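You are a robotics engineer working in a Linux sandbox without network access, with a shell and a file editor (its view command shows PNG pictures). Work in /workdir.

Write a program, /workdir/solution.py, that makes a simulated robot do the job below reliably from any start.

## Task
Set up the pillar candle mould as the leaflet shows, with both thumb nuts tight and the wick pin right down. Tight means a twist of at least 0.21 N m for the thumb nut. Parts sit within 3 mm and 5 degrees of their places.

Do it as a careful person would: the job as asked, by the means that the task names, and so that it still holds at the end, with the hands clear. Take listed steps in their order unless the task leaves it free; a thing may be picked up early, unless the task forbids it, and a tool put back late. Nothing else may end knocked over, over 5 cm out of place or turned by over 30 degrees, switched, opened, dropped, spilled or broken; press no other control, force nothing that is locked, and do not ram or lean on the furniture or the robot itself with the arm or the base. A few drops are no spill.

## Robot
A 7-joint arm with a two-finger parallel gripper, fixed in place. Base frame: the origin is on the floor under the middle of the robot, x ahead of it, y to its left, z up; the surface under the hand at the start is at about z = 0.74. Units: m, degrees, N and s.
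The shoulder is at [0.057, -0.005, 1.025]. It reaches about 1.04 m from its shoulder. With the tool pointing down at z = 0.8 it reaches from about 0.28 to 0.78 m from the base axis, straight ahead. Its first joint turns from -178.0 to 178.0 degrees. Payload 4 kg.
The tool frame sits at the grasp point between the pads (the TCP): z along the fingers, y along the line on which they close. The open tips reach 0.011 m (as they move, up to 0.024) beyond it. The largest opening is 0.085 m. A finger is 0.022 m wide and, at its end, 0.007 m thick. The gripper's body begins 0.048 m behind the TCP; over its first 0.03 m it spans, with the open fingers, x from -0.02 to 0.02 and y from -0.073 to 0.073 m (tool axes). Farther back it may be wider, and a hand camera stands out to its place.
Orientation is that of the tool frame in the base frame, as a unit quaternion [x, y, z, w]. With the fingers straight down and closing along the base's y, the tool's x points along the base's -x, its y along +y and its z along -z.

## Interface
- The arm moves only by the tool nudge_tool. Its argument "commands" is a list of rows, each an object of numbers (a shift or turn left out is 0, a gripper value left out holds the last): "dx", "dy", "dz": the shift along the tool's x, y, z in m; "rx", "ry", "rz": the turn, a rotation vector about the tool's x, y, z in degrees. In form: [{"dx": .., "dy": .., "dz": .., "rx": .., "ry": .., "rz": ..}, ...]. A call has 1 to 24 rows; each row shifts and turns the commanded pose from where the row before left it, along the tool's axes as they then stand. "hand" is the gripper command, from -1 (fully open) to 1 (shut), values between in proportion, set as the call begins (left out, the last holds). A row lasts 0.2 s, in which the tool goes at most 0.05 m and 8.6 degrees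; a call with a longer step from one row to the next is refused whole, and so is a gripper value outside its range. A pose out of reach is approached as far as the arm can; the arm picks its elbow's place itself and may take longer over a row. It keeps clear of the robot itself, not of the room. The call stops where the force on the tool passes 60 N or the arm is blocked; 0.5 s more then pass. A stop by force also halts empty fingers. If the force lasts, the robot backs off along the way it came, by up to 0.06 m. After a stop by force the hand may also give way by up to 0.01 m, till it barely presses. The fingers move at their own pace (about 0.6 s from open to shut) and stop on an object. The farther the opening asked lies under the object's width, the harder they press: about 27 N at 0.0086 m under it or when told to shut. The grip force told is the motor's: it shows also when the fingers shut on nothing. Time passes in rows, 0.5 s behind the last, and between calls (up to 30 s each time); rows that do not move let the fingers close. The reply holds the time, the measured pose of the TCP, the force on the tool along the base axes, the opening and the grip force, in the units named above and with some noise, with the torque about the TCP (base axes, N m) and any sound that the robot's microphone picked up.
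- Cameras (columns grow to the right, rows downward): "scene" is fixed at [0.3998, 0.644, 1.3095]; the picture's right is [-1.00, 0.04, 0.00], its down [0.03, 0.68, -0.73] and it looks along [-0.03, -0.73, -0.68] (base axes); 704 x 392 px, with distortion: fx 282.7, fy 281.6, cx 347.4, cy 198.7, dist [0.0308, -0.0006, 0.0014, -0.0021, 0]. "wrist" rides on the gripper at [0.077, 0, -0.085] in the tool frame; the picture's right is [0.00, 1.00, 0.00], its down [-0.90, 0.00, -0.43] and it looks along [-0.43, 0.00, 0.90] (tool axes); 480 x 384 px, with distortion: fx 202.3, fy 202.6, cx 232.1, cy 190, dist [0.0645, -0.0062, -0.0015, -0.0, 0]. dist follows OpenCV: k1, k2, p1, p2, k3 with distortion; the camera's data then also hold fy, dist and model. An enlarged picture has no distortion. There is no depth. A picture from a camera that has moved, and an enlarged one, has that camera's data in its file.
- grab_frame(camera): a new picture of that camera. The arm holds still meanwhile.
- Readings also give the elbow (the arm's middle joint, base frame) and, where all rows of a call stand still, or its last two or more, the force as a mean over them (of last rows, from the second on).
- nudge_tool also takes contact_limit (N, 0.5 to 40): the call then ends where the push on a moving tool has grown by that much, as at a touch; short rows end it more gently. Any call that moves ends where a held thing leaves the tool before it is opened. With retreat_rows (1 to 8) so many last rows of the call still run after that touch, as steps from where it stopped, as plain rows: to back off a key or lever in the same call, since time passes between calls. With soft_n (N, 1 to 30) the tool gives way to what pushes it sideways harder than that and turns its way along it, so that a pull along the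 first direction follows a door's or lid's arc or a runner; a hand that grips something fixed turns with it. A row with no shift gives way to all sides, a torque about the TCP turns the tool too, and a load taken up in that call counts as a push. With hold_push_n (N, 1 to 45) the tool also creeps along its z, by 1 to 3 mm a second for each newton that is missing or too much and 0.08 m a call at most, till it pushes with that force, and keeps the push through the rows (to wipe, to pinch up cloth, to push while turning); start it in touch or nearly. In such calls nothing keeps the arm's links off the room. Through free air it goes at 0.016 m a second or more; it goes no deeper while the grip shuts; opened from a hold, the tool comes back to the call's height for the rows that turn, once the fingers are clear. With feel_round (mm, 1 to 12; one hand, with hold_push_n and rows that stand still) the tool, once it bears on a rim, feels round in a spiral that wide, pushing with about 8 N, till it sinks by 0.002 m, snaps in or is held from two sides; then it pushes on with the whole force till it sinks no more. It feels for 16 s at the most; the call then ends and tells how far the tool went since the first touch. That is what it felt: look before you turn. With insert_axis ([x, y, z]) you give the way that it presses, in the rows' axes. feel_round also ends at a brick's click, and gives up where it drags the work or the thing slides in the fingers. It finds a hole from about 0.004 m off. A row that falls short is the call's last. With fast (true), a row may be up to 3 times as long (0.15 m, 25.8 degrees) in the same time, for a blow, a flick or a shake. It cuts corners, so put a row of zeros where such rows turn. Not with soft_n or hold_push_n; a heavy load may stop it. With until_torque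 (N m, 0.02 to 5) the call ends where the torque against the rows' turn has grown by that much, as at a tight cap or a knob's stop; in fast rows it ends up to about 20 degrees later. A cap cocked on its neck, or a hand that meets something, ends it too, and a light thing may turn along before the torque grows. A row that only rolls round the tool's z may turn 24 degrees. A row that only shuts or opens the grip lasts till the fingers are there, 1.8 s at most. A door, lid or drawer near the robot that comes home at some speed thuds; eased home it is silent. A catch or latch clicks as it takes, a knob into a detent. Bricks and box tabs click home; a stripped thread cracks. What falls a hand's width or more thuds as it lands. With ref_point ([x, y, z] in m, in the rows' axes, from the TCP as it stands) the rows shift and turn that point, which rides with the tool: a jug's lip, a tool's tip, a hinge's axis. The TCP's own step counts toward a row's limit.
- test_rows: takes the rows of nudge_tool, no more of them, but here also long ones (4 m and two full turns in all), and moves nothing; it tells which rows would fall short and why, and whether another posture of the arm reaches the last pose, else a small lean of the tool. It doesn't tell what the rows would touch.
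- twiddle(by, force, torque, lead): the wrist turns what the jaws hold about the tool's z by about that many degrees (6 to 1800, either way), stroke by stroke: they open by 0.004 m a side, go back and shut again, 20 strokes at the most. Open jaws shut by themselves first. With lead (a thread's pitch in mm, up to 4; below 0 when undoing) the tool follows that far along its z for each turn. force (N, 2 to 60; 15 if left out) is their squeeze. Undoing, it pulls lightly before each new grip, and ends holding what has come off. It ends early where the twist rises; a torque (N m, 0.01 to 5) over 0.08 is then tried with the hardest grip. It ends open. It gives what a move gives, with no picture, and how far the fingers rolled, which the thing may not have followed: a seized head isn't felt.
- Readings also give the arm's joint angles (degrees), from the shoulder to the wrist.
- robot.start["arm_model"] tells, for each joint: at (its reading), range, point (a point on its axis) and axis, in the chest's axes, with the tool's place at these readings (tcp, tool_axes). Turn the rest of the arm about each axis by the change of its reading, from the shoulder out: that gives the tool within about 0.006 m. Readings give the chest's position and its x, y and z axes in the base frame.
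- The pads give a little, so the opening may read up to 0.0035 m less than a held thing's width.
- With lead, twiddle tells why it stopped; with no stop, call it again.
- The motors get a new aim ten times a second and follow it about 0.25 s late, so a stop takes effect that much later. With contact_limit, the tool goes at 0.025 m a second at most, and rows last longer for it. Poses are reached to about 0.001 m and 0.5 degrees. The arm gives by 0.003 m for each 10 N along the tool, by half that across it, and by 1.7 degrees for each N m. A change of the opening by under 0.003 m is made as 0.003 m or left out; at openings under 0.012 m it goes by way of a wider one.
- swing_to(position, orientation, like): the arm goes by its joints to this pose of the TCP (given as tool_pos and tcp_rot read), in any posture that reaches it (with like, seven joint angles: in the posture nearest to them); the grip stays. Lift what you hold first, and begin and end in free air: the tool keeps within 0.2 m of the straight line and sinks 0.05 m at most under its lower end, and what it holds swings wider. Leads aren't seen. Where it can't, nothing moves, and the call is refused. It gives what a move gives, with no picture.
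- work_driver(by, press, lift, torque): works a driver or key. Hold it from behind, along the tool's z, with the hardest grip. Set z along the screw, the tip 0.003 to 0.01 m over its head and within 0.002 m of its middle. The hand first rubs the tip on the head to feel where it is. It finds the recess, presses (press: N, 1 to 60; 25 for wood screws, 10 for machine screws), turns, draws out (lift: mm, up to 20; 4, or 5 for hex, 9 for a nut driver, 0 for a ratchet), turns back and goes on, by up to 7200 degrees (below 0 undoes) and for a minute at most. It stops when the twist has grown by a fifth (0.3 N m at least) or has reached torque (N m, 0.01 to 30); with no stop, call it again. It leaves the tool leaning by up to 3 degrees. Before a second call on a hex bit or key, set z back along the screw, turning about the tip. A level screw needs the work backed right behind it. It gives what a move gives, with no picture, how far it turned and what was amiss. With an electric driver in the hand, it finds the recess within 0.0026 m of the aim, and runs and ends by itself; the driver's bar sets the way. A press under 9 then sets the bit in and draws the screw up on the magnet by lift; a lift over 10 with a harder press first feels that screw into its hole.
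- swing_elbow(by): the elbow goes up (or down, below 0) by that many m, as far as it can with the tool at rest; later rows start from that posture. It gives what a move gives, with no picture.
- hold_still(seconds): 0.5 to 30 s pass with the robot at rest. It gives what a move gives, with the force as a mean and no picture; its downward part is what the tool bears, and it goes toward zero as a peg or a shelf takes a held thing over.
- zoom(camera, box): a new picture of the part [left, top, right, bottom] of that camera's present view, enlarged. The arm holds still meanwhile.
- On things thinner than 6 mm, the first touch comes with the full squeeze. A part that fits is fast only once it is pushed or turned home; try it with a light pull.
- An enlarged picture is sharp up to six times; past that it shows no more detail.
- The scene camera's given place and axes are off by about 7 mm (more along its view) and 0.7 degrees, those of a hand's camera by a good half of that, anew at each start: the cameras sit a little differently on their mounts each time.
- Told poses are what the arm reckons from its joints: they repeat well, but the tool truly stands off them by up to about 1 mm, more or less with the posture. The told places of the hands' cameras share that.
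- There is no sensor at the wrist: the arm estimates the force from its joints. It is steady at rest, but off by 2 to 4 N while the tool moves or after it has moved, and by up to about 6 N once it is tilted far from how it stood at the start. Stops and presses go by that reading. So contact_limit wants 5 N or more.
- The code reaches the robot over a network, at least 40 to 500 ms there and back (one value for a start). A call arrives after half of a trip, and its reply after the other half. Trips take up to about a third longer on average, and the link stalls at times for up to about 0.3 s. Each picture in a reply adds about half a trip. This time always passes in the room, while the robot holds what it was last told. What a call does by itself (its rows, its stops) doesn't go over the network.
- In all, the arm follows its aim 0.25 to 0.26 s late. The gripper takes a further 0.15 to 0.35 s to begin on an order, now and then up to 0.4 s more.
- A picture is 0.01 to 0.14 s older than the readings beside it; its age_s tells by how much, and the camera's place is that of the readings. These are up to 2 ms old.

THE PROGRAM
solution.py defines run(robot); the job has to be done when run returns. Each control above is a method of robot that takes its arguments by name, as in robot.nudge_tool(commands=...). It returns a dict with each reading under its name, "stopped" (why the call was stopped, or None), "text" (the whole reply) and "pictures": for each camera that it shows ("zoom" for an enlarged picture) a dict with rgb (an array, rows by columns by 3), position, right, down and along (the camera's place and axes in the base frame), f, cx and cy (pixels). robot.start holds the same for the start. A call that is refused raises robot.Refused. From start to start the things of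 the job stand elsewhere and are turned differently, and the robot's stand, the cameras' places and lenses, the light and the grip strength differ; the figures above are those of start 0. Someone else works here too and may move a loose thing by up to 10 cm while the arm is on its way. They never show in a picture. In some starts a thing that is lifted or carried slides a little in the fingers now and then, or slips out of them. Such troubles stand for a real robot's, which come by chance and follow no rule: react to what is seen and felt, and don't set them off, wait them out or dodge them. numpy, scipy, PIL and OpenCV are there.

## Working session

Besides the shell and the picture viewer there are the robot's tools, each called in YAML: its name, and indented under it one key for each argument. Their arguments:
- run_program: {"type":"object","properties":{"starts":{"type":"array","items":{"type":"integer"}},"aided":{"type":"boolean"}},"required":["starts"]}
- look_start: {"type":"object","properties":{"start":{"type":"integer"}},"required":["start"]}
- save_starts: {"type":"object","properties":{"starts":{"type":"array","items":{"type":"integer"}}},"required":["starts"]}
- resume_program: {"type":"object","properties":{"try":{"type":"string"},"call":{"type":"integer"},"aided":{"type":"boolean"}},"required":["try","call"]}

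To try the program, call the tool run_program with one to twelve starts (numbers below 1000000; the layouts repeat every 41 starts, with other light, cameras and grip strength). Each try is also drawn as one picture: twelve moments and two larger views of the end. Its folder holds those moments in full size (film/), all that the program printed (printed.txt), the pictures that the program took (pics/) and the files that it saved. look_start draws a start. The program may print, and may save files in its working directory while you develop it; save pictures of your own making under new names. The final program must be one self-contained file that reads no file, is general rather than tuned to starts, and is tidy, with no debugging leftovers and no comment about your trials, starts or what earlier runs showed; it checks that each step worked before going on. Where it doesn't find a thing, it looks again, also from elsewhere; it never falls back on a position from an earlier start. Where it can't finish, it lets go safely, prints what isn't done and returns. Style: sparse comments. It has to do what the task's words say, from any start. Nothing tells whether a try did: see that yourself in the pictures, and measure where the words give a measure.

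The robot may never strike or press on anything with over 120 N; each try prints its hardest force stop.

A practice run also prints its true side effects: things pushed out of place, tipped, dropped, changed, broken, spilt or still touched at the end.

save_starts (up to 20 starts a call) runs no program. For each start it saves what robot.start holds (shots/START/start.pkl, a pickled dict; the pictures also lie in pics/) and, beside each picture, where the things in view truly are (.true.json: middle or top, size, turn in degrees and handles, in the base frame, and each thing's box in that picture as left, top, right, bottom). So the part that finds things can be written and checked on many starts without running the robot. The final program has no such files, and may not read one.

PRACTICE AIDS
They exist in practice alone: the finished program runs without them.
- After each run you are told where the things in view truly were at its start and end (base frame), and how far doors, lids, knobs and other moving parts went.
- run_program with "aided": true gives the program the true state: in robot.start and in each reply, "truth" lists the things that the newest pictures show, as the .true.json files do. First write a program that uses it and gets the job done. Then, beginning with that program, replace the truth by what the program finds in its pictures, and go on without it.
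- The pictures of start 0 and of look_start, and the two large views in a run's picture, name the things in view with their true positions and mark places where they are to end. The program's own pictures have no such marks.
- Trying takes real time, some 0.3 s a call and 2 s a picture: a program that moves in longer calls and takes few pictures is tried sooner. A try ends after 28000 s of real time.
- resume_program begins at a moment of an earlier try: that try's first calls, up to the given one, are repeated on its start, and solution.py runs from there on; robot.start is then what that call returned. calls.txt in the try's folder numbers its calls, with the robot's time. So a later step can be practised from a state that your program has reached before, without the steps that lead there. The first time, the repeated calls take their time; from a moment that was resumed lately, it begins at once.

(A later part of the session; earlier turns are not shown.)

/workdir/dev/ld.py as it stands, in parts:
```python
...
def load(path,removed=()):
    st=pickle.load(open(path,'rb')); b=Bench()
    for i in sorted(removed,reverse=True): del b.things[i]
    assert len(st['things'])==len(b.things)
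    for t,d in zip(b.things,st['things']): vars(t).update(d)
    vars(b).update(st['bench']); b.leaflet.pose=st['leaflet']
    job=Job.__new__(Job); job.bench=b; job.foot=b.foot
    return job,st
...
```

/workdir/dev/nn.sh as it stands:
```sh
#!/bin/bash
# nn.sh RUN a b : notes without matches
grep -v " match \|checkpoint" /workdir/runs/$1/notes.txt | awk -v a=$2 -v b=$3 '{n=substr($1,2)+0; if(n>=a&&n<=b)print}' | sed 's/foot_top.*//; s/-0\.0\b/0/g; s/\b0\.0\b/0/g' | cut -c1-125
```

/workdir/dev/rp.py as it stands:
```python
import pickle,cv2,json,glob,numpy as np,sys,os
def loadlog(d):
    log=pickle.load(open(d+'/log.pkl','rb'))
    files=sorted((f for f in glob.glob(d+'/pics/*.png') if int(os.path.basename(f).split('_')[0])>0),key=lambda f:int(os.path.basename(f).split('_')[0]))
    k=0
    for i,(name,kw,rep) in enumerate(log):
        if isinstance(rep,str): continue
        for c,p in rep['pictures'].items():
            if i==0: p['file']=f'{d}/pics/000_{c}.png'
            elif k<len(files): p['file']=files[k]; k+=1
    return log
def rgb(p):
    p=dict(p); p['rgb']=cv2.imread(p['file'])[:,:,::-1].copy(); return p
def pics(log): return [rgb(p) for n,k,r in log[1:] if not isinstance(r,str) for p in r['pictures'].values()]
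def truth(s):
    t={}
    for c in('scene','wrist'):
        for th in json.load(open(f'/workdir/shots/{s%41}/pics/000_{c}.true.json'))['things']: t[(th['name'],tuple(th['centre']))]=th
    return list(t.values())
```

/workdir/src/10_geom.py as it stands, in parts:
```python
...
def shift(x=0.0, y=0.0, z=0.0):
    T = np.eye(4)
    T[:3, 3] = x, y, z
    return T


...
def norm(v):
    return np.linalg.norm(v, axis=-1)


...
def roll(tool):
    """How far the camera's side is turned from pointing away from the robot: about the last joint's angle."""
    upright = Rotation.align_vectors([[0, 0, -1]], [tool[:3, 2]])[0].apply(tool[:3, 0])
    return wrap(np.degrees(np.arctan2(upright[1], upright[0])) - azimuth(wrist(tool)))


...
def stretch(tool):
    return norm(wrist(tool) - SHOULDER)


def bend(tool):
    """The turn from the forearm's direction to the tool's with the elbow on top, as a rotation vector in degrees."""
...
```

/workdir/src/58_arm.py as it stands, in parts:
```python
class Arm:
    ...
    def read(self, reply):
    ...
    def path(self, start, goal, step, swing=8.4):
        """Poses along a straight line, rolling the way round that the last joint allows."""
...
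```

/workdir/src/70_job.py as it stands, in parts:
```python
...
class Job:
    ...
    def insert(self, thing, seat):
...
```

```bash
cd /workdir; cat dev/calls.py; python3 dev/calls.py runs/025_start12 87 94;  python3 dev/calls.py runs/025_start12 131 139
```

```text
import sys,pickle,numpy as np
from scipy.spatial.transform import Rotation as R
np.set_printoptions(precision=1,suppress=True,linewidth=200)
log=pickle.load(open(sys.argv[1]+'/log.pkl','rb')); a,b=map(int,sys.argv[2:4]); prev=None
def P(r):
    T=np.eye(4); T[:3,3]=r['tool_pos']; T[:3,:3]=R.from_quat(r['tcp_rot']).as_matrix(); return T
def six(T): return np.r_[T[:3,3]*1000,R.from_matrix(T[:3,:3]).as_rotvec(degrees=True)]
for i,(n,k,r) in enumerate(log):
    if isinstance(r,str):
        if a<=i<=b: print(i,n,r)
        continue
    if 'tool_pos' not in r: continue
    if a<=i<=b and n!='zoom':
        C=np.eye(4)
        for row in k.get('commands',[]):
            D=np.eye(4); D[:3,3]=[row.get(x,0) for x in('dx','dy','dz')]; D[:3,:3]=R.from_rotvec([row.get(x,0) for x in('rx','ry','rz')],degrees=True).as_matrix(); C=C@D
        print(i,n[:5],len(k.get('commands',[])),{x:y for x,y in k.items() if x!='commands'},'cmd',six(C),'got',six(np.linalg.inv(prev)@P(r)),'F',np.array(r['force']),(r['stopped'] or '')[:20])
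    prev=P(r)
87 nudge 1 {} cmd [-0.4  0.   5.1 -0.   0.  -0.1] got [-0.1  0.5  5.2 -0.1 -0.  -0.4] F [-1.9  0.2  0.6] 
88 nudge 8 {'contact_limit': 8} cmd [-1.8 -0.4 21.   0.   0.   0. ] got [-1.4 -0.5 20.8  0.2  0.1 -0.1] F [-0.6 -0.1  2.5] 
89 nudge 1 {'hand': 1.0} cmd [0. 0. 0. 0. 0. 0.] got [-0.4 -0.7 -2.1  0.  -0.4  0.4] F [-0.8 -1.8  3.8] 
91 nudge 2 {} cmd [  0.9   0.1 -10.    0.    0.    0. ] got [ 0.5  0.5 -7.6 -0.3  0.4  0. ] F [-0.5 -1.2 -1.4] 
92 nudge 8 {} cmd [  13.3    2.3 -151.6    0.     0.     0. ] got [  14.3    2.6 -151.9    0.     0.     0. ] F [-0.9  0.5 -2.6] 
93 nudge 16 {} cmd [257.5 234.7 151.9  -1.5  -2.7  35.2] got [119.5 104.6  13.3  -0.8  -1.6  15.3] F [-0.8 -0.3  1.3] stopped in row 5: th
94 nudge 2 {} cmd [-60.7   2.2   4.    0.7  -3.7  -1.6] got [-61.4   2.4   3.6   0.7  -3.3  -1.3] F [ 0.1 -0.6  0.2] 
131 nudge 1 {} cmd [ 3.  -0.2  4.  -0.   0.  -0. ] got [ 3.1 -0.1  4.3  0.2 -0.   0. ] F [-2.7  0.5  2. ] 
132 nudge 7 {'contact_limit': 8} cmd [12.9  0.  16.4 -0.   0.  -0. ] got [13.1 -0.1 16.1 -0.   0.   0. ] F [-0.6  1.1  3.9] 
133 nudge 1 {'hand': 1.0} cmd [0. 0. 0. 0. 0. 0.] got [-0.1  0.3 -0.3 -0.3  0.1 -0.2] F [-0.1  0.6  3.6] 
135 nudge 2 {} cmd [-6.2  0.  -7.9  0.   0.   0. ] got [-6.6 -0.4 -7.9  0.  -0.   0. ] F [-1.2 -0.3 -0.6] 
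136 nudge 8 {} cmd [ -91.4    0.  -117.     0.     0.     0. ] got [ -91.2   -0.5 -117.1    0.    -0.     0.1] F [-1.3 -1.1 -0.2] 
137 nudge 24 {} cmd [ -7.8 -10.2 -28.2   9.6  43.7 113.3] got [ -8.8  -8.  -27.9  14.7  43.4 100.2] F [-1.1 -1.3 -0.8] stopped in row 22: t
138 nudge 19 {} cmd [-53.1  -4.8 120.5 -32.2  29.2  42.4] got [-53.2  -4.7 120.4 -32.3  29.3  42.2] F [-2.2 -1.   2.5] 
139 nudge 23 {} cmd [ 87.6  -8.9 -47.5 -35.3 -44.7  71.6] got [ 88.   -8.7 -47.3 -35.2 -45.   71.8] F [-1.1  0.9  0.4] 
```

```bash
cd /workdir; dev/nn.sh 025_start12 413 2000 | grep -v " own \| rival \|freer\| down \| grip " | cut -c1-130 | head -90; tail -5 runs/025_start12/printed.txt | cut -c1-300
```

```text
#413 INJECTED collar <619.3 190.5 898.0|0 0 -33.4>
#413 SETBACK injected slip of the collar
#415 o148 see collar q0.23 n304 d <-1.0 -2.5 0|0 0 0> 
#424 o150 found collar q0.68 n421 d <0.1 0.6 0|0 0 0> 
#426 o151 see collar q0.51 n407 d <0.4 0.9 0|0 0 0> 
#426 plan collar inf
#426 plan collar 13.4
#429 o154 see collar q0.46 n420 d <0.2 0.1 0|0 0 0> 
#429 SETBACK the collar is not where it was
#431 o159 see collar q0.49 n408 d <0.2 -0.3 0|0 0 0> 
#440 o161 found collar q0.69 n1975 d <-0.2 0 -2.0|0.7 -0.9 0> 
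#442 o162 see collar q0.42 n410 d <0 0.2 0|0 0 0.3> 
#469 o165 found collar q0.70 n529 d <-0.4 0 -1.0|0.3 1.5 -2.3> 
#471 o166 see collar q0.48 n401 d <0.5 -0.2 0|0 0 0.1> 
#498 o169 found collar q0.68 n508 d <-2.9 0.9 0|0 0 0> 
#500 o170 see collar q0.49 n404 d <-1.8 -0.1 0|0 0 0> 
#500 plan collar inf
#500 plan collar inf
#500 plan collar inf
#500 plan collar 13.5
#503 o172 see collar q0.43 n420 d <1.1 0.4 0|0 0 0> 
#505 o175 see collar q0.32 n310 d <1.3 0.5 0|0 0 0> 
#505 SETBACK the collar is not where it was
#507 o180 see collar q0.46 n405 d <2.2 0 0|0 0 0> 
#516 o182 found collar q0.72 n1991 d <-0.1 0 -1.5|-1.1 1.1 0.1> 
#518 o183 see collar q0.36 n397 d <0.8 0.1 0|0 0 0.9> 
#518 plan collar inf
#518 plan collar inf
#518 plan collar inf
#518 plan collar 13.7
#522 o186 see collar q0.46 n417 d <-5.5 -0.2 0|0 0 -2.9> 
#522 SETBACK the collar is not where it was
#524 o191 see collar q0.52 n400 d <-1.7 1.7 0|0 0 -2.2> 
#533 o193 found collar q0.70 n2072 d <0 -0.1 -2.4|0.7 3.4 -2.1> 
#535 o194 see collar q0.41 n403 d <1.0 -0.1 0|0 0 -1.7> 
#562 o197 found collar q0.64 n553 d <-0.4 -0.4 0|0 0 0> 
#564 o198 see collar q0.44 n385 d <-0.1 0.9 0|0 0 0> 
#564 plan collar inf
#564 plan collar inf
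#564 plan collar inf
#564 plan collar 13.5
#568 o200 see collar q0.41 n421 d <0.7 0.5 0|0 0 0> 
#570 o202 see collar q0.31 n308 d <0.8 0.2 0|0 0 0> 
#570 SETBACK the collar is not where it was
#572 o207 see collar q0.49 n407 d <0.9 -0.1 0|0 0 0> 
#572 plan collar inf
#572 plan collar inf
#572 plan collar inf
#572 plan collar 13.4
#575 o209 see collar q0.45 n421 d <0.4 0.1 0|0 0 0> 
#577 o212 see collar q0.31 n307 d <1.0 0.3 0|0 0 0> 
#581 o216 held collar q0.39 n238 d <1.7 -0.2 0|0 0 0.2> err[1.7 0.7 -0.1] tilt=180 
#581 o217 held collar q0.58 n245 d <-2.1 -0.2 3.3|0.8 -0.6 -3.8> err[-2.2 0.7 3.2] tilt=180 
#581 o218 held collar q0.57 n240 d <-1.2 -0.4 3.0|0 -0.5 0> err[-1.4 0.5 2.9] tilt=180 
#581 o219 held collar q0.46 n234 d <3.4 0.1 0.5|2.2 2.7 0.7> err[3.5 0.9 0.4] tilt=180 
#583 plan collar 6.75
#586 o220 held collar q0.55 n254 d <0 0 0|0 0.2 0.1> err[2.1 -0.9 3.2] tilt=88 
#586 o221 held collar q0.44 n250 d <-0.9 -0.3 -1.4|0.1 0.2 -0.8> err[1.2 -1.3 1.8] tilt=88 
#591 plan collar 6.75
#594 o222 see collar q0.55 n323 d <-1.0 -2.2 0|0 0 -0.3> err[-0.2 0.3 -0.5] tilt=90 
#596 o224 see collar q0.45 n329 d <0.6 0.2 0|0 0 0.7> err[-0.2 0.4 -0.5] tilt=90 
#600 o228 held collar q0.55 n270 d <2.5 0.4 0|-2.3 -2.5 0.1> err[1.3 0.2 -0.8] tilt=90 
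#602 plan collar 5.63
#604 o229 held collar q0.54 n270 d <0 -0.1 0|0 -0.4 0> err[2.4 -1.0 -0.5] tilt=87 
#604 o230 held collar q0.75 n271 d <-2.3 0 1.3|0 2.7 0> err[0.3 -0.9 0.9] tilt=87 
#609 plan collar 5.63
#612 o231 see collar q0.64 n333 d <1.1 3.3 0|0 0 0> err[-0.1 -0.2 -0.5] tilt=90 
#614 o232 see collar q0.45 n331 d <0.5 0.3 0|0 0 -1.2> err[0.4 0.1 -0.5] tilt=90 
#618 o234 held collar q0.48 n273 d <0.5 -0.2 0|0.3 4.5 2.2> err[0.2 -0.6 0] tilt=90 
#618 o235 held collar q0.74 n275 d <-0.5 -0.3 0.7|0 1.7 0.1> err[-1.0 -0.5 0.4] tilt=90 
#618 o236 held collar q0.72 n275 d <-0.8 -0.3 0.8|0 2.4 0> err[-1.2 -0.5 0.5] tilt=90 
#618 o237 held collar q0.45 n305 d <-6.7 -0.3 5.0|0.6 -8.8 0.7> err[-7.9 -0.6 3.5] tilt=90 
#620 plan collar 3.63
#621 stopped out of reach [-0.2 -0.3 0.9]
#623 SETBACK the robot refused a move: it found no way there; nothing moved
#625 o238 held collar q0.78 n278 d <0 0 0|0 -0.1 0> err[1.0 -0.4 1.0] tilt=2 
#625 o239 held collar q0.78 n274 d <-0.1 0 -0.1|0 0 0> err[1.0 -0.4 0.9] tilt=2 
#626 o240 see half q0.88 n91 d <-0.1 -0.3 0|0 0 0.2> err[-0.2 0.7 0] tilt=0 
#626 o241 see half q0.86 n90 d <0.4 0.3 0|0 0 0.2> err[-0.5 -0.9 0] tilt=0 
#628 o242 held collar q0.55 n278 d <0 -0.1 3.1|0.1 -0.8 -0.1> err[2.1 0.1 4.6] tilt=1 
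#628 o243 held collar q0.81 n271 d <-1.3 0 -0.1|-0.1 0.1 0> err[0.9 0.2 1.3] tilt=1 
#630 in 0 0 7 [0.5 1.0 -0.5]mm [-2.4 -1.7 5.0]
#633 o244 see collar q0.75 n314 d <-0.6 0.7 0|0 0 0> err[0 0.2 0.3] tilt=0 
#633 seated collar <-0.6 0.7 0|0 0 0>
#633 plan bridge 4
#637 o245 see bridge q0.94 n409 d <-0.7 -1.3 0|0 0 0> err[-0.6 -0.7 0] tilt=0 
#639 o246 see bridge q0.66 n293 d <-0.7 0.4 0|0 0 -0.1> err[-1.3 -0.2 0] tilt=0 
#643 o247 held bridge q0.60 n227 d <-0.2 0.6 0|0 0 0> err[0.9 -0.2 0] tilt=0 
#646 o248 held bridge q0.77 n225 d <0 -0.2 0.2|0 -0.4 -0.3> err[1.2 -0.3 0.3] tilt=0 
#646 o249 held bridge q0.79 n225 d <-0.4 -0.2 0.7|0.1 -0.2 -0.1> err[0.9 -0.4 0.8] tilt=0 
Trying again: the robot refused a move: it found no way there; nothing moved.
Trying again: the robot refused a move: it found no way there; nothing moved.
Trying again: the robot refused a move: it found no way there; nothing moved.
Trying again: the robot refused a move: it found no way there; nothing moved.
Stopped: the robot refused a move: it found no way there; nothing moved. Not done: nut, nut, pin.
```

```bash
cd /workdir; dev/nn.sh 025_start12 646 2000 | grep -v " own \| rival \|freer\| down \| grip " | cut -c1-130 | tail -40; python3 - <<'E'
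import pickle
log=pickle.load(open('runs/025_start12/log.pkl','rb'))
for i,(n,k,r) in enumerate(log):
    if i>=616 and (i<625 or i>652) and n!='zoom' and i<680:
        if isinstance(r,str): print(i,n,k,r[:80])
        else: print(i,n,len(k.get('commands',[])),r['tool_pos'],r['joint angles'],r['elbow'],(r['stopped'] or '')[:50], r['text'][:100] if 'reach' in r['text'] else '')
E
```

```text
#646 o248 held bridge q0.77 n225 d <0 -0.2 0.2|0 -0.4 -0.3> err[1.2 -0.3 0.3] tilt=0 
#646 o249 held bridge q0.79 n225 d <-0.4 -0.2 0.7|0.1 -0.2 -0.1> err[0.9 -0.4 0.8] tilt=0 
#647 o250 see foot q0.95 n203 d <0.5 0.3 0|0 0 0> err[1.1 -0.1 0] tilt=0 
#649 o251 held bridge q0.75 n225 d <0 0 0.1|0 -0.4 -0.1> err[0.8 0.3 0.7] tilt=1 
#649 o252 held bridge q0.77 n225 d <-0.3 -0.1 0.5|0 0 0.1> err[0.6 0.2 1.1] tilt=1 
#651 stopped stopped in row 16: the force on the tool changed by as much  [-1.0 -0.9 -0.6]
#651 in 0 0 7 [-0.4 0 7.3]mm [-1.0 -0.9 -0.6]
#652 in 0 0 16 [0 0.3 -0.2]mm [-1.8 0.1 6.1]
#655 o253 see bridge q0.76 n301 d <0.1 -0.1 0|0 0 -0.5> err[-1.0 0 -0.3] tilt=0 
#655 seated bridge <0.1 -0.1 0|0 0 -0.5>
#655 plan nut 0
#658 o254 see nut q0.86 n183 d <-0.9 0.4 0|0 0 0> err[0.4 -0.1 0.5] tilt=0 
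#660 o255 see nut q0.77 n179 d <0.8 0.2 0|0 0 0> err[1.2 0 0.5] tilt=0 
#664 o256 held nut q0.90 n146 d <0.1 -0.2 0|0 0 -1.7> err[0.4 -0.3 0.5] tilt=0 
#666 stopped out of reach [0.3 -0.2 -1.0]
#667 stopped out of reach [-0.8 -0.1 -0.5]
#668 SETBACK the robot refused a move: it found no way there; nothing moved
#669 stopped out of reach [0.5 -0.6 0.5]
#670 stopped out of reach [0.9 0.6 0.8]
#671 SETBACK the robot refused a move: it found no way there; nothing moved
#672 stopped out of reach [-0.2 0.4 0.6]
#673 stopped out of reach [-2.0 0.5 -1.1]
#674 SETBACK the robot refused a move: it found no way there; nothing moved
#675 stopped out of reach [-1.2 -0.4 -0.3]
#676 stopped out of reach [-1.8 0.2 -0.7]
#677 SETBACK the robot refused a move: it found no way there; nothing moved
#678 stopped out of reach [-1.8 -1.5 0.9]
#679 stopped out of reach [-1.9 0 -0.6]
#680 SETBACK the robot refused a move: it found no way there; nothing moved
#681 stopped out of reach [-1.5 -0.8 -0.4]
#682 stopped out of reach [-1.0 0.3 -2.1]
#683 SETBACK the robot refused a move: it found no way there; nothing moved
#683 plan nut 0
#685 o257 held nut q0.87 n146 d <0 0 0|0 0.5 0> err[1.2 -0.2 -0.3] tilt=0 
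#685 o258 held nut q0.89 n146 d <-0.3 0 0.5|0 0.2 0> err[0.8 -0.2 0.2] tilt=0 
#687 stopped stopped in row 6: the force on the tool changed by as much a [-1.8 -0.8 2.7]
616 nudge_tool 14 [0.4923, -0.0236, 0.7813] [-17.6, 76.0, -43.9, 54.6, -147.2, -107.0, 160.2] [0.4459, -0.1302, 1.1312]  
617 nudge_tool 1 [0.4923, -0.0235, 0.7813] [-17.6, 76.0, -43.9, 54.6, -147.2, -107.0, 160.2] [0.4459, -0.1302, 1.1312]  
619 nudge_tool 2 [0.4927, -0.0236, 0.7917] [-17.7, 75.1, -44.2, 54.6, -147.5, -107.8, 160.1] [0.4441, -0.1301, 1.137]  
620 nudge_tool 8 [0.4925, -0.0239, 0.9406] [-18.2, 60.8, -45.1, 53.7, -153.7, -117.5, 160.8] [0.405, -0.1211, 1.2339]  
621 nudge_tool 24 [0.4697, -0.036, 0.9285] [-48.6, 109.3, -153.5, 117.8, -96.5, -117.2, 175.4] [0.3099, -0.3102, 0.8881]  time_s: 1283.4
tool_pos: [0.4697, -0.036, 0.9285]
tcp_rot: [0.837, 0.443, 0.285, -0.147]
force: [-0.
622 nudge_tool 2 [0.4696, -0.0362, 0.9888] [-54.8, 97.3, -146.7, 112.3, -104.5, -107.4, 175.2] [0.287, -0.3512, 0.975]  
623 swing_to {'position': [0.40362838580991195, -0.29510019682894967, 1.0699999999999998], 'like': [-40.655229811551166, 20.0, 0.0, 80.0, 0.0, 80.0, 100.71054426051785], 'orientation': [0.8657839480835373, 0.5004179805331566, 3.0641763904785634e-17, 5.301397703868312e-17]} it found no way there; nothing moved
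624 nudge_tool 10 [0.587, 0.1976, 0.9237] [-8.4, 67.7, -89.1, 111.4, -70.6, -98.2, 67.7] [0.4408, -0.068, 1.1912]  
653 nudge_tool 1 [0.5986, 0.1974, 0.8923] [-9.6, 76.0, -97.5, 70.7, -101.0, -100.8, 166.1] [0.4589, -0.0801, 1.133]  
654 nudge_tool 5 [0.5983, 0.1974, 0.9293] [-8.8, 72.6, -98.3, 67.5, -103.3, -103.3, 167.6] [0.453, -0.0741, 1.157]  
656 nudge_tool 1 [0.5983, 0.1972, 0.9291] [-8.8, 72.6, -98.3, 67.5, -103.3, -103.3, 167.6] [0.453, -0.0741, 1.1559]  
657 nudge_tool 8 [0.5838, -0.0887, 0.919] [-43.2, 70.7, -96.1, 78.0, -108.2, -99.4, 142.4] [0.3389, -0.28, 1.1701]  
659 nudge_tool 9 [0.5839, -0.0873, 0.7866] [-44.1, 81.7, -89.0, 85.9, -98.6, -89.6, 138.2] [0.3499, -0.298, 1.092]  
661 nudge_tool 1 [0.5848, -0.0862, 0.7819] [-43.9, 82.0, -88.6, 85.8, -98.2, -89.2, 138.1] [0.3511, -0.2972, 1.0891]  
662 nudge_tool 5 [0.5851, -0.0868, 0.7694] [-44.0, 83.0, -87.7, 86.1, -97.4, -88.1, 138.0] [0.3519, -0.2982, 1.083]  
663 nudge_tool 1 [0.5851, -0.0868, 0.7696] [-44.0, 83.0, -87.7, 86.1, -97.4, -88.1, 138.0] [0.3519, -0.2982, 1.083]  
665 nudge_tool 2 [0.585, -0.0871, 0.7791] [-44.0, 82.0, -88.1, 85.9, -98.3, -88.7, 138.2] [0.351, -0.2972, 1.0901]  
666 nudge_tool 19 [0.5856, 0.0723, 0.9269] [-21.2, 82.5, -116.7, 77.7, -92.3, -117.5, 175.5] [0.4429, -0.164, 1.0849]  time_s: 1343.9
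tool_pos: [0.5856, 0.0723, 0.9269]
tcp_rot: [0.889, 0.457, 0.0, -0.002]
force: [0.3, 
667 nudge_tool 2 [0.5837, 0.0723, 0.9465] [-21.3, 79.9, -116.2, 76.7, -94.3, -117.5, 175.6] [0.4401, -0.163, 1.1041]  time_s: 1344.6
tool_pos: [0.5837, 0.0723, 0.9465]
tcp_rot: [0.89, 0.456, 0.003, 0.001]
force: [-0.8,
668 swing_to {'position': [0.4837572448703742, 0.12640778471053457, 1.07], 'like': [16.60996606870595, 20.0, 0.0, 80.0, 0.0, 80.0, 60.88336548300103], 'orientation': [0.7799209062554817, 0.6258780871588557, 3.8323979804778044e-17, 4.775638207169393e-17]} it found no way there; nothing moved
669 nudge_tool 4 [0.5827, 0.0749, 0.9465] [-21.1, 79.8, -116.2, 76.8, -94.4, -117.4, 175.2] [0.44, -0.162, 1.1047]  time_s: 1345.5
tool_pos: [0.5827, 0.0749, 0.9465]
tcp_rot: [0.889, 0.457, 0.003, 0.001]
force: [0.5,
670 nudge_tool 2 [0.5804, 0.0754, 0.9649] [-21.1, 77.3, -115.6, 75.4, -96.6, -117.5, 175.5] [0.4368, -0.161, 1.123]  time_s: 1346.2
tool_pos: [0.5804, 0.0754, 0.9649]
tcp_rot: [0.89, 0.456, 0.002, 0.001]
force: [0.9, 
671 swing_to {'position': [0.4837572448703742, 0.12640778471053457, 1.07], 'like': [16.60996606870595, 20.0, 0.0, 80.0, 0.0, 80.0, 60.88336548300103], 'orientation': [0.7799209062554817, 0.6258780871588557, 3.8323979804778044e-17, 4.775638207169393e-17]} it found no way there; nothing moved
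672 nudge_tool 4 [0.5802, 0.0778, 0.9642] [-20.9, 77.3, -115.5, 75.5, -96.6, -117.3, 175.3] [0.4371, -0.1589, 1.1229]  time_s: 1347.1
tool_pos: [0.5802, 0.0778, 0.9642]
tcp_rot: [0.89, 0.456, 0.003, 0.002]
force: [-0.2,
673 nudge_tool 2 [0.5778, 0.0785, 0.984] [-20.6, 75.2, -115.9, 74.3, -97.8, -118.1, 175.4] [0.434, -0.156, 1.138]  time_s: 1347.9
tool_pos: [0.5778, 0.0785, 0.984]
tcp_rot: [0.89, 0.456, 0.006, 0.004]
force: [-2.0, 
674 swing_to {'position': [0.4837572448703742, 0.12640778471053457, 1.07], 'like': [16.60996606870595, 20.0, 0.0, 80.0, 0.0, 80.0, 60.88336548300103], 'orientation': [0.7799209062554817, 0.6258780871588557, 3.8323979804778044e-17, 4.775638207169393e-17]} it found no way there; nothing moved
675 nudge_tool 4 [0.5764, 0.0812, 0.981] [-20.4, 75.4, -115.8, 74.7, -97.8, -117.9, 175.4] [0.4349, -0.155, 1.137]  time_s: 1348.7
tool_pos: [0.5764, 0.0812, 0.981]
tcp_rot: [0.888, 0.46, 0.006, 0.005]
force: [-1.2, 
676 nudge_tool 2 [0.5755, 0.0819, 0.9908] [-20.5, 74.4, -116.2, 74.2, -98.5, -118.1, 175.2] [0.433, -0.1551, 1.1429]  time_s: 1349.5
tool_pos: [0.5755, 0.0819, 0.9908]
tcp_rot: [0.889, 0.458, 0.009, 0.002]
force: [-1.8
677 swing_to {'position': [0.4837572448703742, 0.12640778471053457, 1.07], 'like': [16.60996606870595, 20.0, 0.0, 80.0, 0.0, 80.0, 60.88336548300103], 'orientation': [0.7799209062554817, 0.6258780871588557, 3.8323979804778044e-17, 4.775638207169393e-17]} it found no way there; nothing moved
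678 nudge_tool 4 [0.5753, 0.0838, 0.9886] [-20.3, 74.6, -116.0, 74.4, -98.4, -117.9, 175.5] [0.434, -0.1539, 1.1421]  time_s: 1350.3
tool_pos: [0.5753, 0.0838, 0.9886]
tcp_rot: [0.887, 0.462, 0.008, 0.003]
force: [-1.8
679 nudge_tool 2 [0.5742, 0.084, 0.9979] [-20.5, 73.1, -115.3, 74.0, -99.5, -117.5, 175.5] [0.4302, -0.154, 1.1531]  time_s: 1351.1
tool_pos: [0.5742, 0.084, 0.9979]
tcp_rot: [0.887, 0.462, 0.012, 0.006]
force: [-1.9,
```

```bash
cd /workdir; cat > dev/joints.py <<'E'
import sys,pickle,glob,numpy as np
sys.path.insert(0,'/workdir')
exec(open('/workdir/src/10_geom.py').read())
for d in sorted(glob.glob('/workdir/runs/0[12]*')):
    try: log=pickle.load(open(d+'/log.pkl','rb'))
    except Exception: continue
    J=[(i,r['joint angles']) for i,(n,k,r) in enumerate(log) if not isinstance(r,str) and 'joint angles' in r]
    a=np.array([j for _,j in J])
    if a[:,5].min()<25 or abs(a[:,2]).max()>100: print(d[-12:],'min q6 %.0f at %d; max|q3| %.0f; max|q5| %.0f'%(a[:,5].min(),J[a[:,5].argmin()][0],abs(a[:,2]).max(),abs(a[:,4]).max()))
E
python3 dev/joints.py; python3 - <<'E'
import pickle,numpy as np
exec(open('/workdir/src/10_geom.py').read())
log=pickle.load(open('/workdir/runs/025_start12/log.pkl','rb'))
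for i,(n,k,r) in enumerate(log):
    if 560<=i<617 and n!='zoom' and not isinstance(r,str) and len(k.get('commands',[]))>5:
        T=shift(*r['tool_pos']); T[:3,:3]=Rotation.from_quat(r['tcp_rot']).as_matrix()
        print(i,len(k.get('commands',[])),r['tool_pos'],r['joint angles'],'bend %.0f roll %.0f stretch %.2f'%(norm(bend(T)),roll(T),stretch(T)),T[:3,2].round(2))
E
```

```text
s/014_start1 min q6 12 at 280; max|q3| 63; max|q5| 36
/017_start17 min q6 9 at 242; max|q3| 64; max|q5| 31
s/017_start2 min q6 15 at 240; max|q3| 57; max|q5| 138
s/017_start3 min q6 21 at 295; max|q3| 47; max|q5| 31
s/017_start4 min q6 21 at 264; max|q3| 47; max|q5| 39
s/017_start5 min q6 19 at 290; max|q3| 80; max|q5| 46
s/017_start7 min q6 16 at 247; max|q3| 50; max|q5| 36
s/017_start9 min q6 18 at 229; max|q3| 49; max|q5| 32
s/018_start2 min q6 -19 at 171; max|q3| 77; max|q5| 65
s/018_start9 min q6 -31 at 37; max|q3| 89; max|q5| 111
s/019_start1 min q6 13 at 251; max|q3| 59; max|q5| 37
/019_start10 min q6 24 at 314; max|q3| 36; max|q5| 29
/019_start11 min q6 -81 at 154; max|q3| 77; max|q5| 176
/019_start13 min q6 -2 at 116; max|q3| 73; max|q5| 60
s/019_start6 min q6 18 at 287; max|q3| 33; max|q5| 27
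/020_start12 min q6 29 at 32; max|q3| 100; max|q5| 110
/020_start14 min q6 -17 at 83; max|q3| 89; max|q5| 103
/020_start15 min q6 15 at 397; max|q3| 95; max|q5| 114
/021_start16 min q6 -36 at 217; max|q3| 52; max|q5| 32
/021_start18 min q6 -32 at 161; max|q3| 85; max|q5| 87
s/021_start8 min q6 -118 at 228; max|q3| 117; max|q5| 140
/022_start16 min q6 -74 at 373; max|q3| 106; max|q5| 82
/022_start18 min q6 -73 at 239; max|q3| 66; max|q5| 176
s/022_start8 min q6 -118 at 218; max|q3| 116; max|q5| 140
/023_start18 min q6 4 at 119; max|q3| 77; max|q5| 48
/024_start16 min q6 -33 at 17; max|q3| 69; max|q5| 65
/025_start12 min q6 -118 at 673; max|q3| 154; max|q5| 160
/025_start14 min q6 23 at 332; max|q3| 89; max|q5| 72
/025_start19 min q6 -51 at 524; max|q3| 85; max|q5| 66
s/025_start7 min q6 -3 at 94; max|q3| 69; max|q5| 74
563 17 [0.7352, 0.0943, 0.9202] [22.6, 58.5, 47.3, 44.1, -39.8, 83.5, -78.7] bend 77 roll -95 stretch 0.69 [ 0.09  0.   -1.  ]
566 24 [0.6885, 0.0353, 0.9175] [18.3, 68.8, 38.6, 20.2, -13.3, 107.8, 63.6] bend 108 roll 52 stretch 0.72 [-0.19 -0.38 -0.9 ]
569 8 [0.753, 0.0411, 0.7876] [22.5, 79.1, 40.1, 23.9, -9.8, 87.1, 80.2] bend 89 roll 74 stretch 0.72 [-0.   -0.5  -0.87]
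571 12 [0.7382, 0.0235, 0.9202] [11.2, 54.8, 27.8, 45.3, -23.5, 78.6, 101.4] bend 76 roll 91 stretch 0.68 [ 0.09  0.   -1.  ]
576 8 [0.7528, 0.0413, 0.7896] [22.5, 79.2, 38.3, 23.4, -6.9, 87.5, 79.2] bend 89 roll 74 stretch 0.72 [ 0.   -0.52 -0.85]
579 7 [0.7527, 0.0414, 0.7652] [22.4, 81.2, 37.9, 23.0, -7.0, 86.3, 77.8] bend 88 roll 73 stretch 0.72 [-0.   -0.52 -0.85]
583 8 [0.7399, 0.0379, 0.927] [21.4, 70.5, 41.3, 17.3, -7.5, 100.6, 84.4] bend 102 roll 73 stretch 0.73 [-0.   -0.52 -0.86]
584 24 [0.4696, 0.3206, 0.9367] [64.2, 29.0, 2.0, 127.0, -74.6, -45.9, 22.9] bend 47 roll -62 stretch 0.34 [ 0.83  0.08 -0.55]
585 8 [0.4588, 0.3327, 0.8116] [69.1, 53.1, 1.4, 124.7, -67.5, -58.8, -3.0] bend 60 roll -71 stretch 0.35 [ 0.87  0.03 -0.49]
588 6 [0.459, 0.3324, 0.774] [69.0, 59.2, 1.4, 123.4, -64.5, -60.6, -8.1] bend 62 roll -71 stretch 0.36 [ 0.87  0.03 -0.49]
591 6 [0.4584, 0.3314, 0.9191] [70.2, 35.3, 3.1, 125.6, -77.7, -52.7, 16.4] bend 55 roll -71 stretch 0.35 [ 0.87  0.03 -0.49]
593 13 [0.4894, 0.3326, 0.9179] [17.4, 65.4, -46.8, 39.3, -160.3, -106.8, 132.6] bend 106 roll -30 stretch 0.69 [-0.5   0.   -0.86]
595 6 [0.4871, 0.3302, 0.8244] [15.2, 71.0, -47.0, 47.1, -156.9, -95.8, 132.5] bend 95 roll -30 stretch 0.67 [-0.5   0.   -0.86]
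598 13 [0.4871, 0.3297, 0.7822] [14.4, 74.8, -48.8, 48.4, -153.4, -92.3, 132.1] bend 90 roll -30 stretch 0.67 [-0.5   0.   -0.86]
602 8 [0.4865, 0.3302, 0.9407] [16.8, 64.6, -50.6, 38.2, -158.2, -109.5, 130.4] bend 109 roll -30 stretch 0.69 [-0.5   0.   -0.86]
603 16 [0.4866, -0.0277, 0.8174] [-28.3, 62.6, -51.7, 76.9, -144.4, -88.0, 154.5] bend 78 roll 4 stretch 0.57 [-0.46  0.03 -0.89]
606 7 [0.4894, -0.0281, 0.7822] [-26.2, 67.0, -48.9, 73.8, -143.9, -88.0, 155.8] bend 79 roll 4 stretch 0.59 [-0.5   0.03 -0.86]
609 6 [0.4887, -0.0283, 0.92] [-27.2, 56.6, -54.4, 68.2, -149.4, -102.5, 156.8] bend 95 roll 4 stretch 0.61 [-0.5   0.03 -0.87]
613 6 [0.493, -0.0238, 0.8251] [-17.6, 72.2, -44.3, 54.3, -149.1, -110.6, 160.3] bend 105 roll 2 stretch 0.65 [-0.71 -0.   -0.71]
616 14 [0.4923, -0.0236, 0.7813] [-17.6, 76.0, -43.9, 54.6, -147.2, -107.0, 160.2] bend 101 roll 2 stretch 0.65 [-0.71 -0.   -0.71]
```

```bash
cd /workdir; dev/nn.sh 025_start14 66 260 | grep -v " own \| rival " | cut -c1-130 | head -70; python3 - <<'E'
import pickle
s=pickle.load(open('/workdir/shots/0/start.pkl','rb')); print(s['arm_model'])
E
```

```text
#67 INJECTED half <536.7 180.9 898.1|0.1 -0.1 150.4>
#67 SETBACK injected slip of the half
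#69 o25 see half q0.12 n125 d <-6.1 -6.2 0|0 0 0.5> err[116.1 -42.3 158.1] tilt=0 
#69 o26 freer half q0.16 n126 d <-6.4 -6.4 -1.4|0 0 6.0> err[115.7 -42.6 156.7] tilt=0 
#78 o27 found half q0.85 n821 d <-0.4 0.6 0|2.5 0 -2.0> err[1.1 -0.9 -0.3] tilt=90 
#80 o28 see half q0.87 n328 d <0.8 -0.5 0|0 0 -0.1> err[-0.3 0.4 -0.3] tilt=90 
#80 plan half inf
#80 plan half 0.625
#83 o29 see half q0.80 n331 d <0.3 0.1 0|0 0 -0.1> err[0 0.4 -0.3] tilt=90 
#85 o30 see half q0.84 n285 d <-0.2 0 0|0 0 0.1> err[-0.2 0.4 -0.3] tilt=90 
#87 down [-0.2 0.4 0.9]mm [0.3 1.2 0]
#88 grip 0.0179 [0.6 1.1 1.7]
#89 o31 held half q0.66 n228 d <0.7 -0.3 0|-0.1 -2.1 0.3> err[0.2 -0.8 1.2] tilt=92 
#91 plan half 10.1
#93 o32 held half q0.52 n234 d <0 -0.1 -1.7|0.4 -0.2 0.2> err[0.1 -0.6 -1.9] tilt=90 
#93 o33 held half q0.56 n237 d <0.4 0.1 -2.0|0.3 -0.3 0> err[0.4 -0.5 -2.2] tilt=90 
#95 stopped stopped in row 5: the force on the tool changed by as much a [-0.2 1.1 0.8]
#95 set down <-2.3 0.9 0.4|0.2 0.1 0.1> [-0.2 1.1 0.8]
#98 plan half 10.1
#101 o34 see half q0.36 n307 d <-1.4 3.6 0|0 0 -0.1> err[-1.8 2.4 -0.3] tilt=90 
#101 o35 freer half q0.39 n302 d <-0.5 2.8 -0.3|0 0 -1.5> err[-0.9 1.5 -0.6] tilt=90 
#101 SETBACK the half is not where it was
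#103 o38 see half q0.68 n329 d <-0.4 3.5 0|0 0 -0.1> err[-0.8 2.2 -0.3] tilt=90 
#103 plan half 10.2
#106 o39 see half q0.47 n302 d <0.2 1.5 0|0 0 0.6> err[-0.6 3.8 -0.3] tilt=90 
#106 o40 freer half q0.46 n326 d <-1.2 1.6 -0.6|0 0 0.2> err[-2.0 3.8 -0.9] tilt=90 
#106 SETBACK the half is not where it was
#108 o43 see half q0.67 n328 d <0.3 -0.1 0|0 0 0.1> err[-0.5 2.2 -0.3] tilt=90 
#108 plan half 10.4
#111 o44 see half q0.61 n215 d <0.6 1.1 0|0 0 0.4> err[0.1 3.2 -0.3] tilt=90 
#111 o45 freer half q0.63 n214 d <0.6 1.2 0.9|0 0 0.2> err[0.2 3.3 0.6] tilt=90 
#113 o46 see half q0.41 n187 d <-0.5 0.1 0|0 0 0.2> err[-0.3 3.4 -0.3] tilt=90 
#113 o47 freer half q0.44 n188 d <-0.3 0 0.6|0 0 0.4> err[-0.2 3.2 0.3] tilt=90 
#113 SETBACK the half is not where it was
#115 o50 see half q0.73 n326 d <-0.7 -1.3 0|0 0 -0.1> err[-0.6 1.9 -0.3] tilt=90 
#115 plan half 11.4
#118 o51 see half q0.60 n209 d <-0.7 0.3 0|0 0 -0.4> err[-1.3 2.2 -0.3] tilt=90 
#118 o52 freer half q0.63 n206 d <0.3 0.3 -1.8|0 0 0> err[-0.3 2.2 -2.1] tilt=90 
#120 o53 see half q0.45 n222 d <-0.2 -0.5 0|0 0 0.9> err[-1.5 1.7 -0.3] tilt=90 
#120 o54 freer half q0.59 n220 d <0 -0.2 -2.6|0 0 0.3> err[-1.4 2.0 -2.9] tilt=90 
#122 down [-0.6 0.3 0.8]mm [-1.2 1.4 -0.1]
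#123 grip 0 [-1.7 2.1 0]
#124 SETBACK the fingers missed the half
#126 o57 see half q0.47 n327 d <0.8 -5.5 0|0 0 0.3> err[-0.5 11.5 -0.3] tilt=90 
#126 o58 freer half q0.48 n327 d <0.8 -6.3 1.7|0 0 0.5> err[-0.5 10.7 1.3] tilt=90 
#135 o59 found half q0.80 n1480 d <0.9 -2.6 0.4|-13.3 0.1 0.6> err[-0.4 -0.7 0] tilt=90 
#137 o60 see half q0.75 n320 d <0.9 -0.6 0|0 0 0.1> err[0.4 -1.2 0.1] tilt=90 
#137 plan half 6.02
#140 o61 see half q0.51 n197 d <-0.2 1.1 0|0 0 0.6> err[0.2 -0.2 0.1] tilt=90 
#140 o62 freer half q0.59 n197 d <1.3 0.4 1.9|0 0 0> err[1.7 -0.8 2.0] tilt=90 
#140 o63 freer half q0.80 n194 d <-1.0 1.1 -0.5|2.2 -0.6 -0.2> err[-0.6 -0.1 -0.4] tilt=90 
#142 o64 see half q0.56 n268 d <2.3 -1.1 0|0 0 0.6> err[1.7 -1.2 0.3] tilt=90 
#142 o65 freer half q0.68 n269 d <0.8 -0.1 -1.4|0 0 -0.1> err[0.3 -0.3 -1.1] tilt=90 
#144 down [0.1 -0.2 0.6]mm [-1.5 1.4 -0.7]
#145 grip 0.0179 [-1.8 0.8 -0.1]
#146 o68 held half q0.84 n247 d <0.7 0.7 0|-1.1 -0.7 -0.2> err[0.6 0.4 0.2] tilt=90 
#148 plan half 0
#150 o69 held half q0.45 n248 d <0 0.3 -3.7|0.4 0.5 1.8> err[-2.2 1.2 -3.8] tilt=1 
#150 o70 held half q0.57 n248 d <3.1 -0.3 -0.2|0.3 0 0.1> err[-0.1 0 -0.1] tilt=1 
#152 stopped stopped in row 7: the force on the tool changed by as much a [0.7 2.2 -0.3]
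#152 set down <-0.1 -0.1 1.0|0.2 0 0> [0.7 2.2 -0.3]
#155 plan half 0
#158 o71 see half q0.84 n258 d <0.2 0.3 0|0 0 0.2> err[-0.7 0.5 0] tilt=0 
#160 o72 see half q0.80 n287 d <0.5 -0.2 0|0 0 -0.2> err[-0.2 0.2 0] tilt=0 
#162 down [0.3 0.3 1.2]mm [0.4 1.8 0.3]
#163 grip 0.0056 [0.1 2.0 0.4]
#164 o73 held half q0.79 n206 d <0.4 0.9 0|0 0 0.3> err[0.1 -0.2 0] tilt=1 
#167 o74 held half q0.86 n207 d <0 -0.1 0.2|0 -0.2 -0.3> err[0.9 0 -0.5] tilt=0 
#167 o75 held half q0.85 n206 d <-0.1 -0.1 0.3|0 -0.1 -0.2> err[0.9 0 -0.5] tilt=0 
#168 o76 see foot q0.94 n308 d <0.7 0.6 0|0 0 0> err[-0.5 -0.1 0] tilt=0 
{'at': [-31.19, 28.51, -62.22, 81.48, 25.08, 84.87, 149.77], 'range': [[-175.0, 175.0], [-126.0, 126.0], [-175.0, 175.0], [2.0, 145.0], [-175.0, 175.0], [-117.0, 117.0], [-175.0, 175.0]], 'point': [[0.06, 0.0, -0.1284], [0.0572, -0.0046, 0.0], [0.1398, -0.0621, 0.1849], [0.223, -0.109, 0.3724], [0.3996, 0.0008, 0.3564], [0.4906, 0.0541, 0.3469], [0.4904, 0.0543, 0.1794]], 'axis': [[0.0, 0.0, 1.0], [0.5179, 0.8554, 0.0], [-0.4083, 0.2472, -0.8787], [-0.4237, 0.8013, 0.4223], [-0.8601, -0.5021, 0.0899], [-0.5041, 0.8636, 0.0002], [0.0005, 0.0001, 1.0]], 'slides': [False, False, False, False, False, False, False], 'tcp': [0.4904, 0.0543, 0.0374], 'tool_axes': [[-1.0, -0.0008, 0.0005], [-0.0008, 1.0, -0.0001], [-0.0005, -0.0001, -1.0]]}
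```

```bash
cd /workdir; dev/nn.sh 025_start19 64 700 | grep -B7 "SETBACK" | cut -c1-130 | head -100
```

```text
#65 INJECTED half <585.9 152.7 898.0|0 0 -5.1>
#65 SETBACK injected slip of the half
--
#93 stopped stopped in row 7: the force on the tool changed by as much a [-1.0 0.9 1.6]
#93 set down <-0.3 0.1 0|-0.1 0 -0.1> [-1.0 0.9 1.6]
#96 plan half 6.75
#99 o35 see half q0.39 n342 d <-1.6 -3.4 0|0 0 0.6> err[-1.5 -1.4 -0.3] tilt=90 
#99 o36 freer half q0.43 n342 d <-2.0 -3.3 -1.2|0 0 0.7> err[-1.9 -1.2 -1.5] tilt=90 
#99 o37 own half q0.41 n342 d <-1.8 -3.4 -0.7|0 0 0.1> err[-1.7 -1.3 -1.0] tilt=90 
#99 o38 rival half q0.30 n341 d <6.0 -0.1 0.4|0 0 -0.1> err[6.1 1.9 0.3] tilt=90 
#99 SETBACK the half is not where it was
--
#239 o100 see collar q0.77 n332 d <0 -0.8 0|0 0 0> err[0.4 -0.8 0.5] tilt=0 
#241 o101 see collar q0.57 n331 d <-0.1 0.3 0|0 0 0> err[0.3 -0.6 0.5] tilt=0 
#241 o102 freer collar q0.77 n331 d <-0.4 0.3 -0.6|0 0 0> err[0 -0.5 -0.1] tilt=0 
#243 down [-0.1 -0.1 0.5]mm [-0.2 1.9 -1.2]
#244 grip 0.056 [-0.4 1.8 -1.2]
#245 o103 held collar q0.71 n284 d <0.7 0.1 0|0 0 -2.2> err[0.7 0.6 0.5] tilt=0 
#249 INJECTED collar <491.1 221.2 898.1|0.1 -0.1 -25.8>
#249 SETBACK injected slip of the collar
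--
#294 o113 see collar q0.44 n374 d <-1.2 -0.7 0|0 0 -2.2> 
#294 o114 freer collar q0.57 n372 d <-1.4 -0.5 -2.1|0 0 -3.6> 
#296 o115 see collar q0.30 n349 d <-0.7 -1.5 0|0 0 -0.1> 
#296 o116 freer collar q0.40 n347 d <-0.9 -1.0 -2.0|0 0 0.2> 
#296 o117 freer collar q0.46 n391 d <-0.7 0.2 -3.6|0.3 3.4 0> 
#296 o118 own collar q0.38 n731 d <-0.1 -0.2 -1.3|0 0 0.6> 
#296 o119 rival collar q0.35 n650 d <0.7 -0.3 -0.4|0 0 -4.3> 
#296 SETBACK the collar is not where it was
--
#399 o137 see collar q0.41 n333 d <-0.1 0 0|0 0 0> 
#399 o138 freer collar q0.53 n333 d <0.1 0 -1.7|0 0 0> 
#401 o139 see collar q0.30 n360 d <-2.3 -0.7 0|0 0 0> 
#401 o140 freer collar q0.45 n346 d <-1.0 0.2 -1.4|0 0 0> 
#401 o141 freer collar q0.55 n309 d <-0.9 0.1 -2.2|0.5 8.3 0> 
#401 o142 own collar q0.35 n679 d <-1.0 0.2 -0.8|0 0 2.5> 
#401 o143 rival collar q0.28 n625 d <-2.0 -0.2 0.4|0 0 0> 
#401 SETBACK the collar is not where it was
--
#472 plan collar inf
#472 plan collar 5.63
#475 o157 see collar q0.35 n350 d <-0.2 -1.4 0|0 0 0> 
#475 o158 freer collar q0.50 n352 d <1.2 -1.0 -2.0|0 0 0> 
#475 o159 freer collar q0.51 n357 d <1.6 -1.0 -2.2|0 -1.3 0> 
#475 o160 own collar q0.47 n352 d <0.4 -0.9 -0.6|0 0 1.9> 
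#475 o161 rival collar q0.32 n285 d <-3.4 -1.9 -0.4|0 0 -1.4> 
#475 SETBACK the collar is not where it was
--
#533 stopped stopped in row 7: the force on the tool changed by as much a [-1.3 0.2 0]
#533 set down <0.7 -0.3 0.4|0 0.3 -0.2> [-1.3 0.2 0]
#536 plan collar 5.63
#540 o188 see collar q0.15 n328 d <-1.6 -6.6 0|0 0 2.0> err[-0.9 4.6 0.5] tilt=90 
#540 o189 freer collar q0.18 n326 d <0.6 -6.9 0.7|0 0 -7.7> err[1.4 4.2 1.2] tilt=90 
#540 o190 own collar q0.17 n327 d <-0.8 -7.2 -0.2|0 0 -5.3> err[-0.1 4.0 0.3] tilt=90 
#540 o191 rival collar q0.13 n337 d <-2.6 6.1 0.2|0 0 5.6> err[-3.4 -5.0 0.7] tilt=90 
#540 SETBACK the collar is not where it was
--
#619 in 0 0 7 [0.8 -0.4 0]mm [-1.0 1.9 1.8]
#622 o225 see collar q0.69 n327 d <0.9 -0.4 0|0 0 0> err[-0.2 -0.1 0.3] tilt=0 
#622 seated collar <0.9 -0.4 0|0 0 0>
#622 plan bridge 2.65
#626 o226 see bridge q0.96 n316 d <-0.6 0 0|0 0 0> err[0.1 0.1 0] tilt=0 
#628 o227 see bridge q0.01 n304 d <0 -2.1 0|0 0 -1.0> err[-38.9 -88.4 0] tilt=0 
#628 o228 freer bridge q0.01 n305 d <0.1 -2.1 0.1|0 0 -1.0> err[-38.8 -88.4 0.1] tilt=0 
#628 SETBACK the bridge is not where it was
```

```bash
cd /workdir; cat dev/ld.py; ls dev; python3 - <<'E'
import json,glob
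f=sorted(glob.glob('/workdir/shots/0/pics/*scene*.true.json'))[0]
t=json.load(open(f)); t=t['things'] if isinstance(t,dict) else t
for a in t: print({k:v for k,v in a.items() if k!='box'})
E
```

```text
import re,sys,glob,pickle,time,os; sys.path.insert(0,'/workdir/dev')
from rp import *
exec(''.join(open(f).read() for f in sorted(glob.glob('/workdir/src/*.py'))))
def note(*a): note.last=a
def show(*a): pass
def load(path,removed=()):
    st=pickle.load(open(path,'rb')); b=Bench()
    for i in sorted(removed,reverse=True): del b.things[i]
    assert len(st['things'])==len(b.things)
    for t,d in zip(b.things,st['things']): vars(t).update(d)
    vars(b).update(st['bench']); b.leaflet.pose=st['leaflet']
    job=Job.__new__(Job); job.bench=b; job.foot=b.foot
    return job,st
def fmt(T):
    r=Rotation.from_matrix(T[:3,:3]).as_euler('xyz',degrees=True)
    return '<%.1f %.1f %.1f|%.1f %.1f %.1f>'%(*(T[:3,3]*1000),*r)
def views_of(run,a,b,camera):
    log=loadlog(run); out=[]; 
    for i,(n,k,r) in enumerate(log):
        if isinstance(r,str): continue
        if 'tool_pos' in r and n!='zoom':
            T=shift(*r['tool_pos']); T[:3,:3]=Rotation.from_quat(r['tcp_rot']).as_matrix(); op=r['gripper_width']
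        if a<=i<=b and n=='zoom':
            p=dict(r['pictures']['zoom']); p['rgb']=cv2.imread(p['file'])[:,:,::-1]
            out.append(View(p,T,op,camera)); out[-1].truth=r.get('truth')
    return out
def overlay(fit,name='/workdir/dev/v.png',n=6):
    ims=[]
    for v in fit.views[:n]:
        im=v.image[:,:,::-1].astype(np.uint8).copy()
        P,_=visible_edges(fit.shape,fit.pose,v,fit.others)
        c=v.project(apply(fit.pose,fit.shape.middle())); r=int(1.6*np.ptp(v.project(apply(fit.pose,fit.shape.skin())),axis=0).max()/2)+4
        M=np.float32([[100/r,0,100-c[0]*100/r],[0,100/r,100-c[1]*100/r]]); im=cv2.warpAffine(im,M,(200,200),flags=cv2.INTER_CUBIC)
        for u in v.project(apply(fit.pose,P)): cv2.circle(im,tuple(int(round(a*16)) for a in M@[*u,1]),10,(0,255,0),-1,cv2.LINE_AA,4)
        ims.append(im)
    while len(ims)<n: ims.append(np.zeros((200,200,3),np.uint8))
    return np.hstack(ims)
base.py
cal0.py
calls.py
det.py
dims.py
ed.py
ef.py
fall.txt
ft.py
hooks.py
joints.py
lay.py
ld.py
m0.png
m12.png
m18.png
m6.png
meas.py
mm.py
mont.py
mosaic.py
mount0.npy
mount0b.npy
nn.sh
nv.py
pic.py
quant.py
quant2.py
replay.py
rp.py
sum.py
t1.py
t2.py
t3.py
t4.py
t5.py
t6.py
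t7.py
t8.py
t_fall.py
t_leaf.py
t_lean.py
t_plan.py
t_reach.py
t_st.py
t_survey.py
t_why.py
t_why2.py
t_x.py
t_y.py
t_z.py
tune.py
v.png
v0.png
v1.jpg
v1.png
wrap.py
x_fing.py
x_slip.py
x_topple.py
{'name': 'mould foot', 'centre': [0.597, 0.196, 0.81], 'size': [0.16, 0.11, 0.14], 'yaw': -130.0, 'tilt': 0, 'foot_top_z': [0.74, 0.88]}
{'name': 'mould plug', 'centre': [0.354, 0.349, 0.751], 'size': [0.048, 0.048, 0.022], 'yaw': -43.0, 'tilt': 0, 'foot_top_z': [0.74, 0.762]}
{'name': 'mould half', 'centre': [0.659, 0.393, 0.78], 'size': [0.028, 0.084, 0.08], 'yaw': 132.0, 'tilt': 0, 'foot_top_z': [0.74, 0.82]}
{'name': 'mould clip', 'centre': [0.622, 0.051, 0.77], 'size': [0.018, 0.013, 0.06], 'yaw': -87.0, 'tilt': 0, 'foot_top_z': [0.74, 0.8]}
{'name': 'mould half', 'centre': [0.462, 0.35, 0.78], 'size': [0.028, 0.084, 0.08], 'yaw': 52.0, 'tilt': 0, 'foot_top_z': [0.74, 0.82]}
{'name': 'mould clip', 'centre': [0.551, 0.027, 0.77], 'size': [0.018, 0.013, 0.06], 'yaw': -93.0, 'tilt': 0, 'foot_top_z': [0.74, 0.8]}
{'name': 'pouring collar', 'centre': [0.415, 0.443, 0.75], 'size': [0.057, 0.057, 0.021], 'yaw': -93.0, 'tilt': 0, 'foot_top_z': [0.74, 0.761]}
{'name': 'mould bridge', 'centre': [0.42, 0.166, 0.751], 'size': [0.15, 0.022, 0.022], 'yaw': -93.0, 'tilt': 0, 'foot_top_z': [0.74, 0.762]}
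{'name': 'wick pin', 'centre': [0.559, -0.088, 0.81], 'size': [0.018, 0.018, 0.128], 'yaw': -90.0, 'tilt': 1, 'foot_top_z': [0.746, 0.875]}
{'name': 'thumb nut', 'centre': [0.472, 0.138, 0.748], 'size': [0.03, 0.029, 0.017], 'yaw': 96.0, 'tilt': 0, 'foot_top_z': [0.74, 0.757]}
{'name': 'thumb nut', 'centre': [0.472, -0.049, 0.748], 'size': [0.03, 0.029, 0.017], 'yaw': -117.0, 'tilt': 0, 'foot_top_z': [0.74, 0.757]}
{'name': 'pin block', 'centre': [0.56, -0.089, 0.76], 'size': [0.06, 0.06, 0.04], 'yaw': -90.0, 'tilt': 0, 'foot_top_z': [0.74, 0.78]}
```

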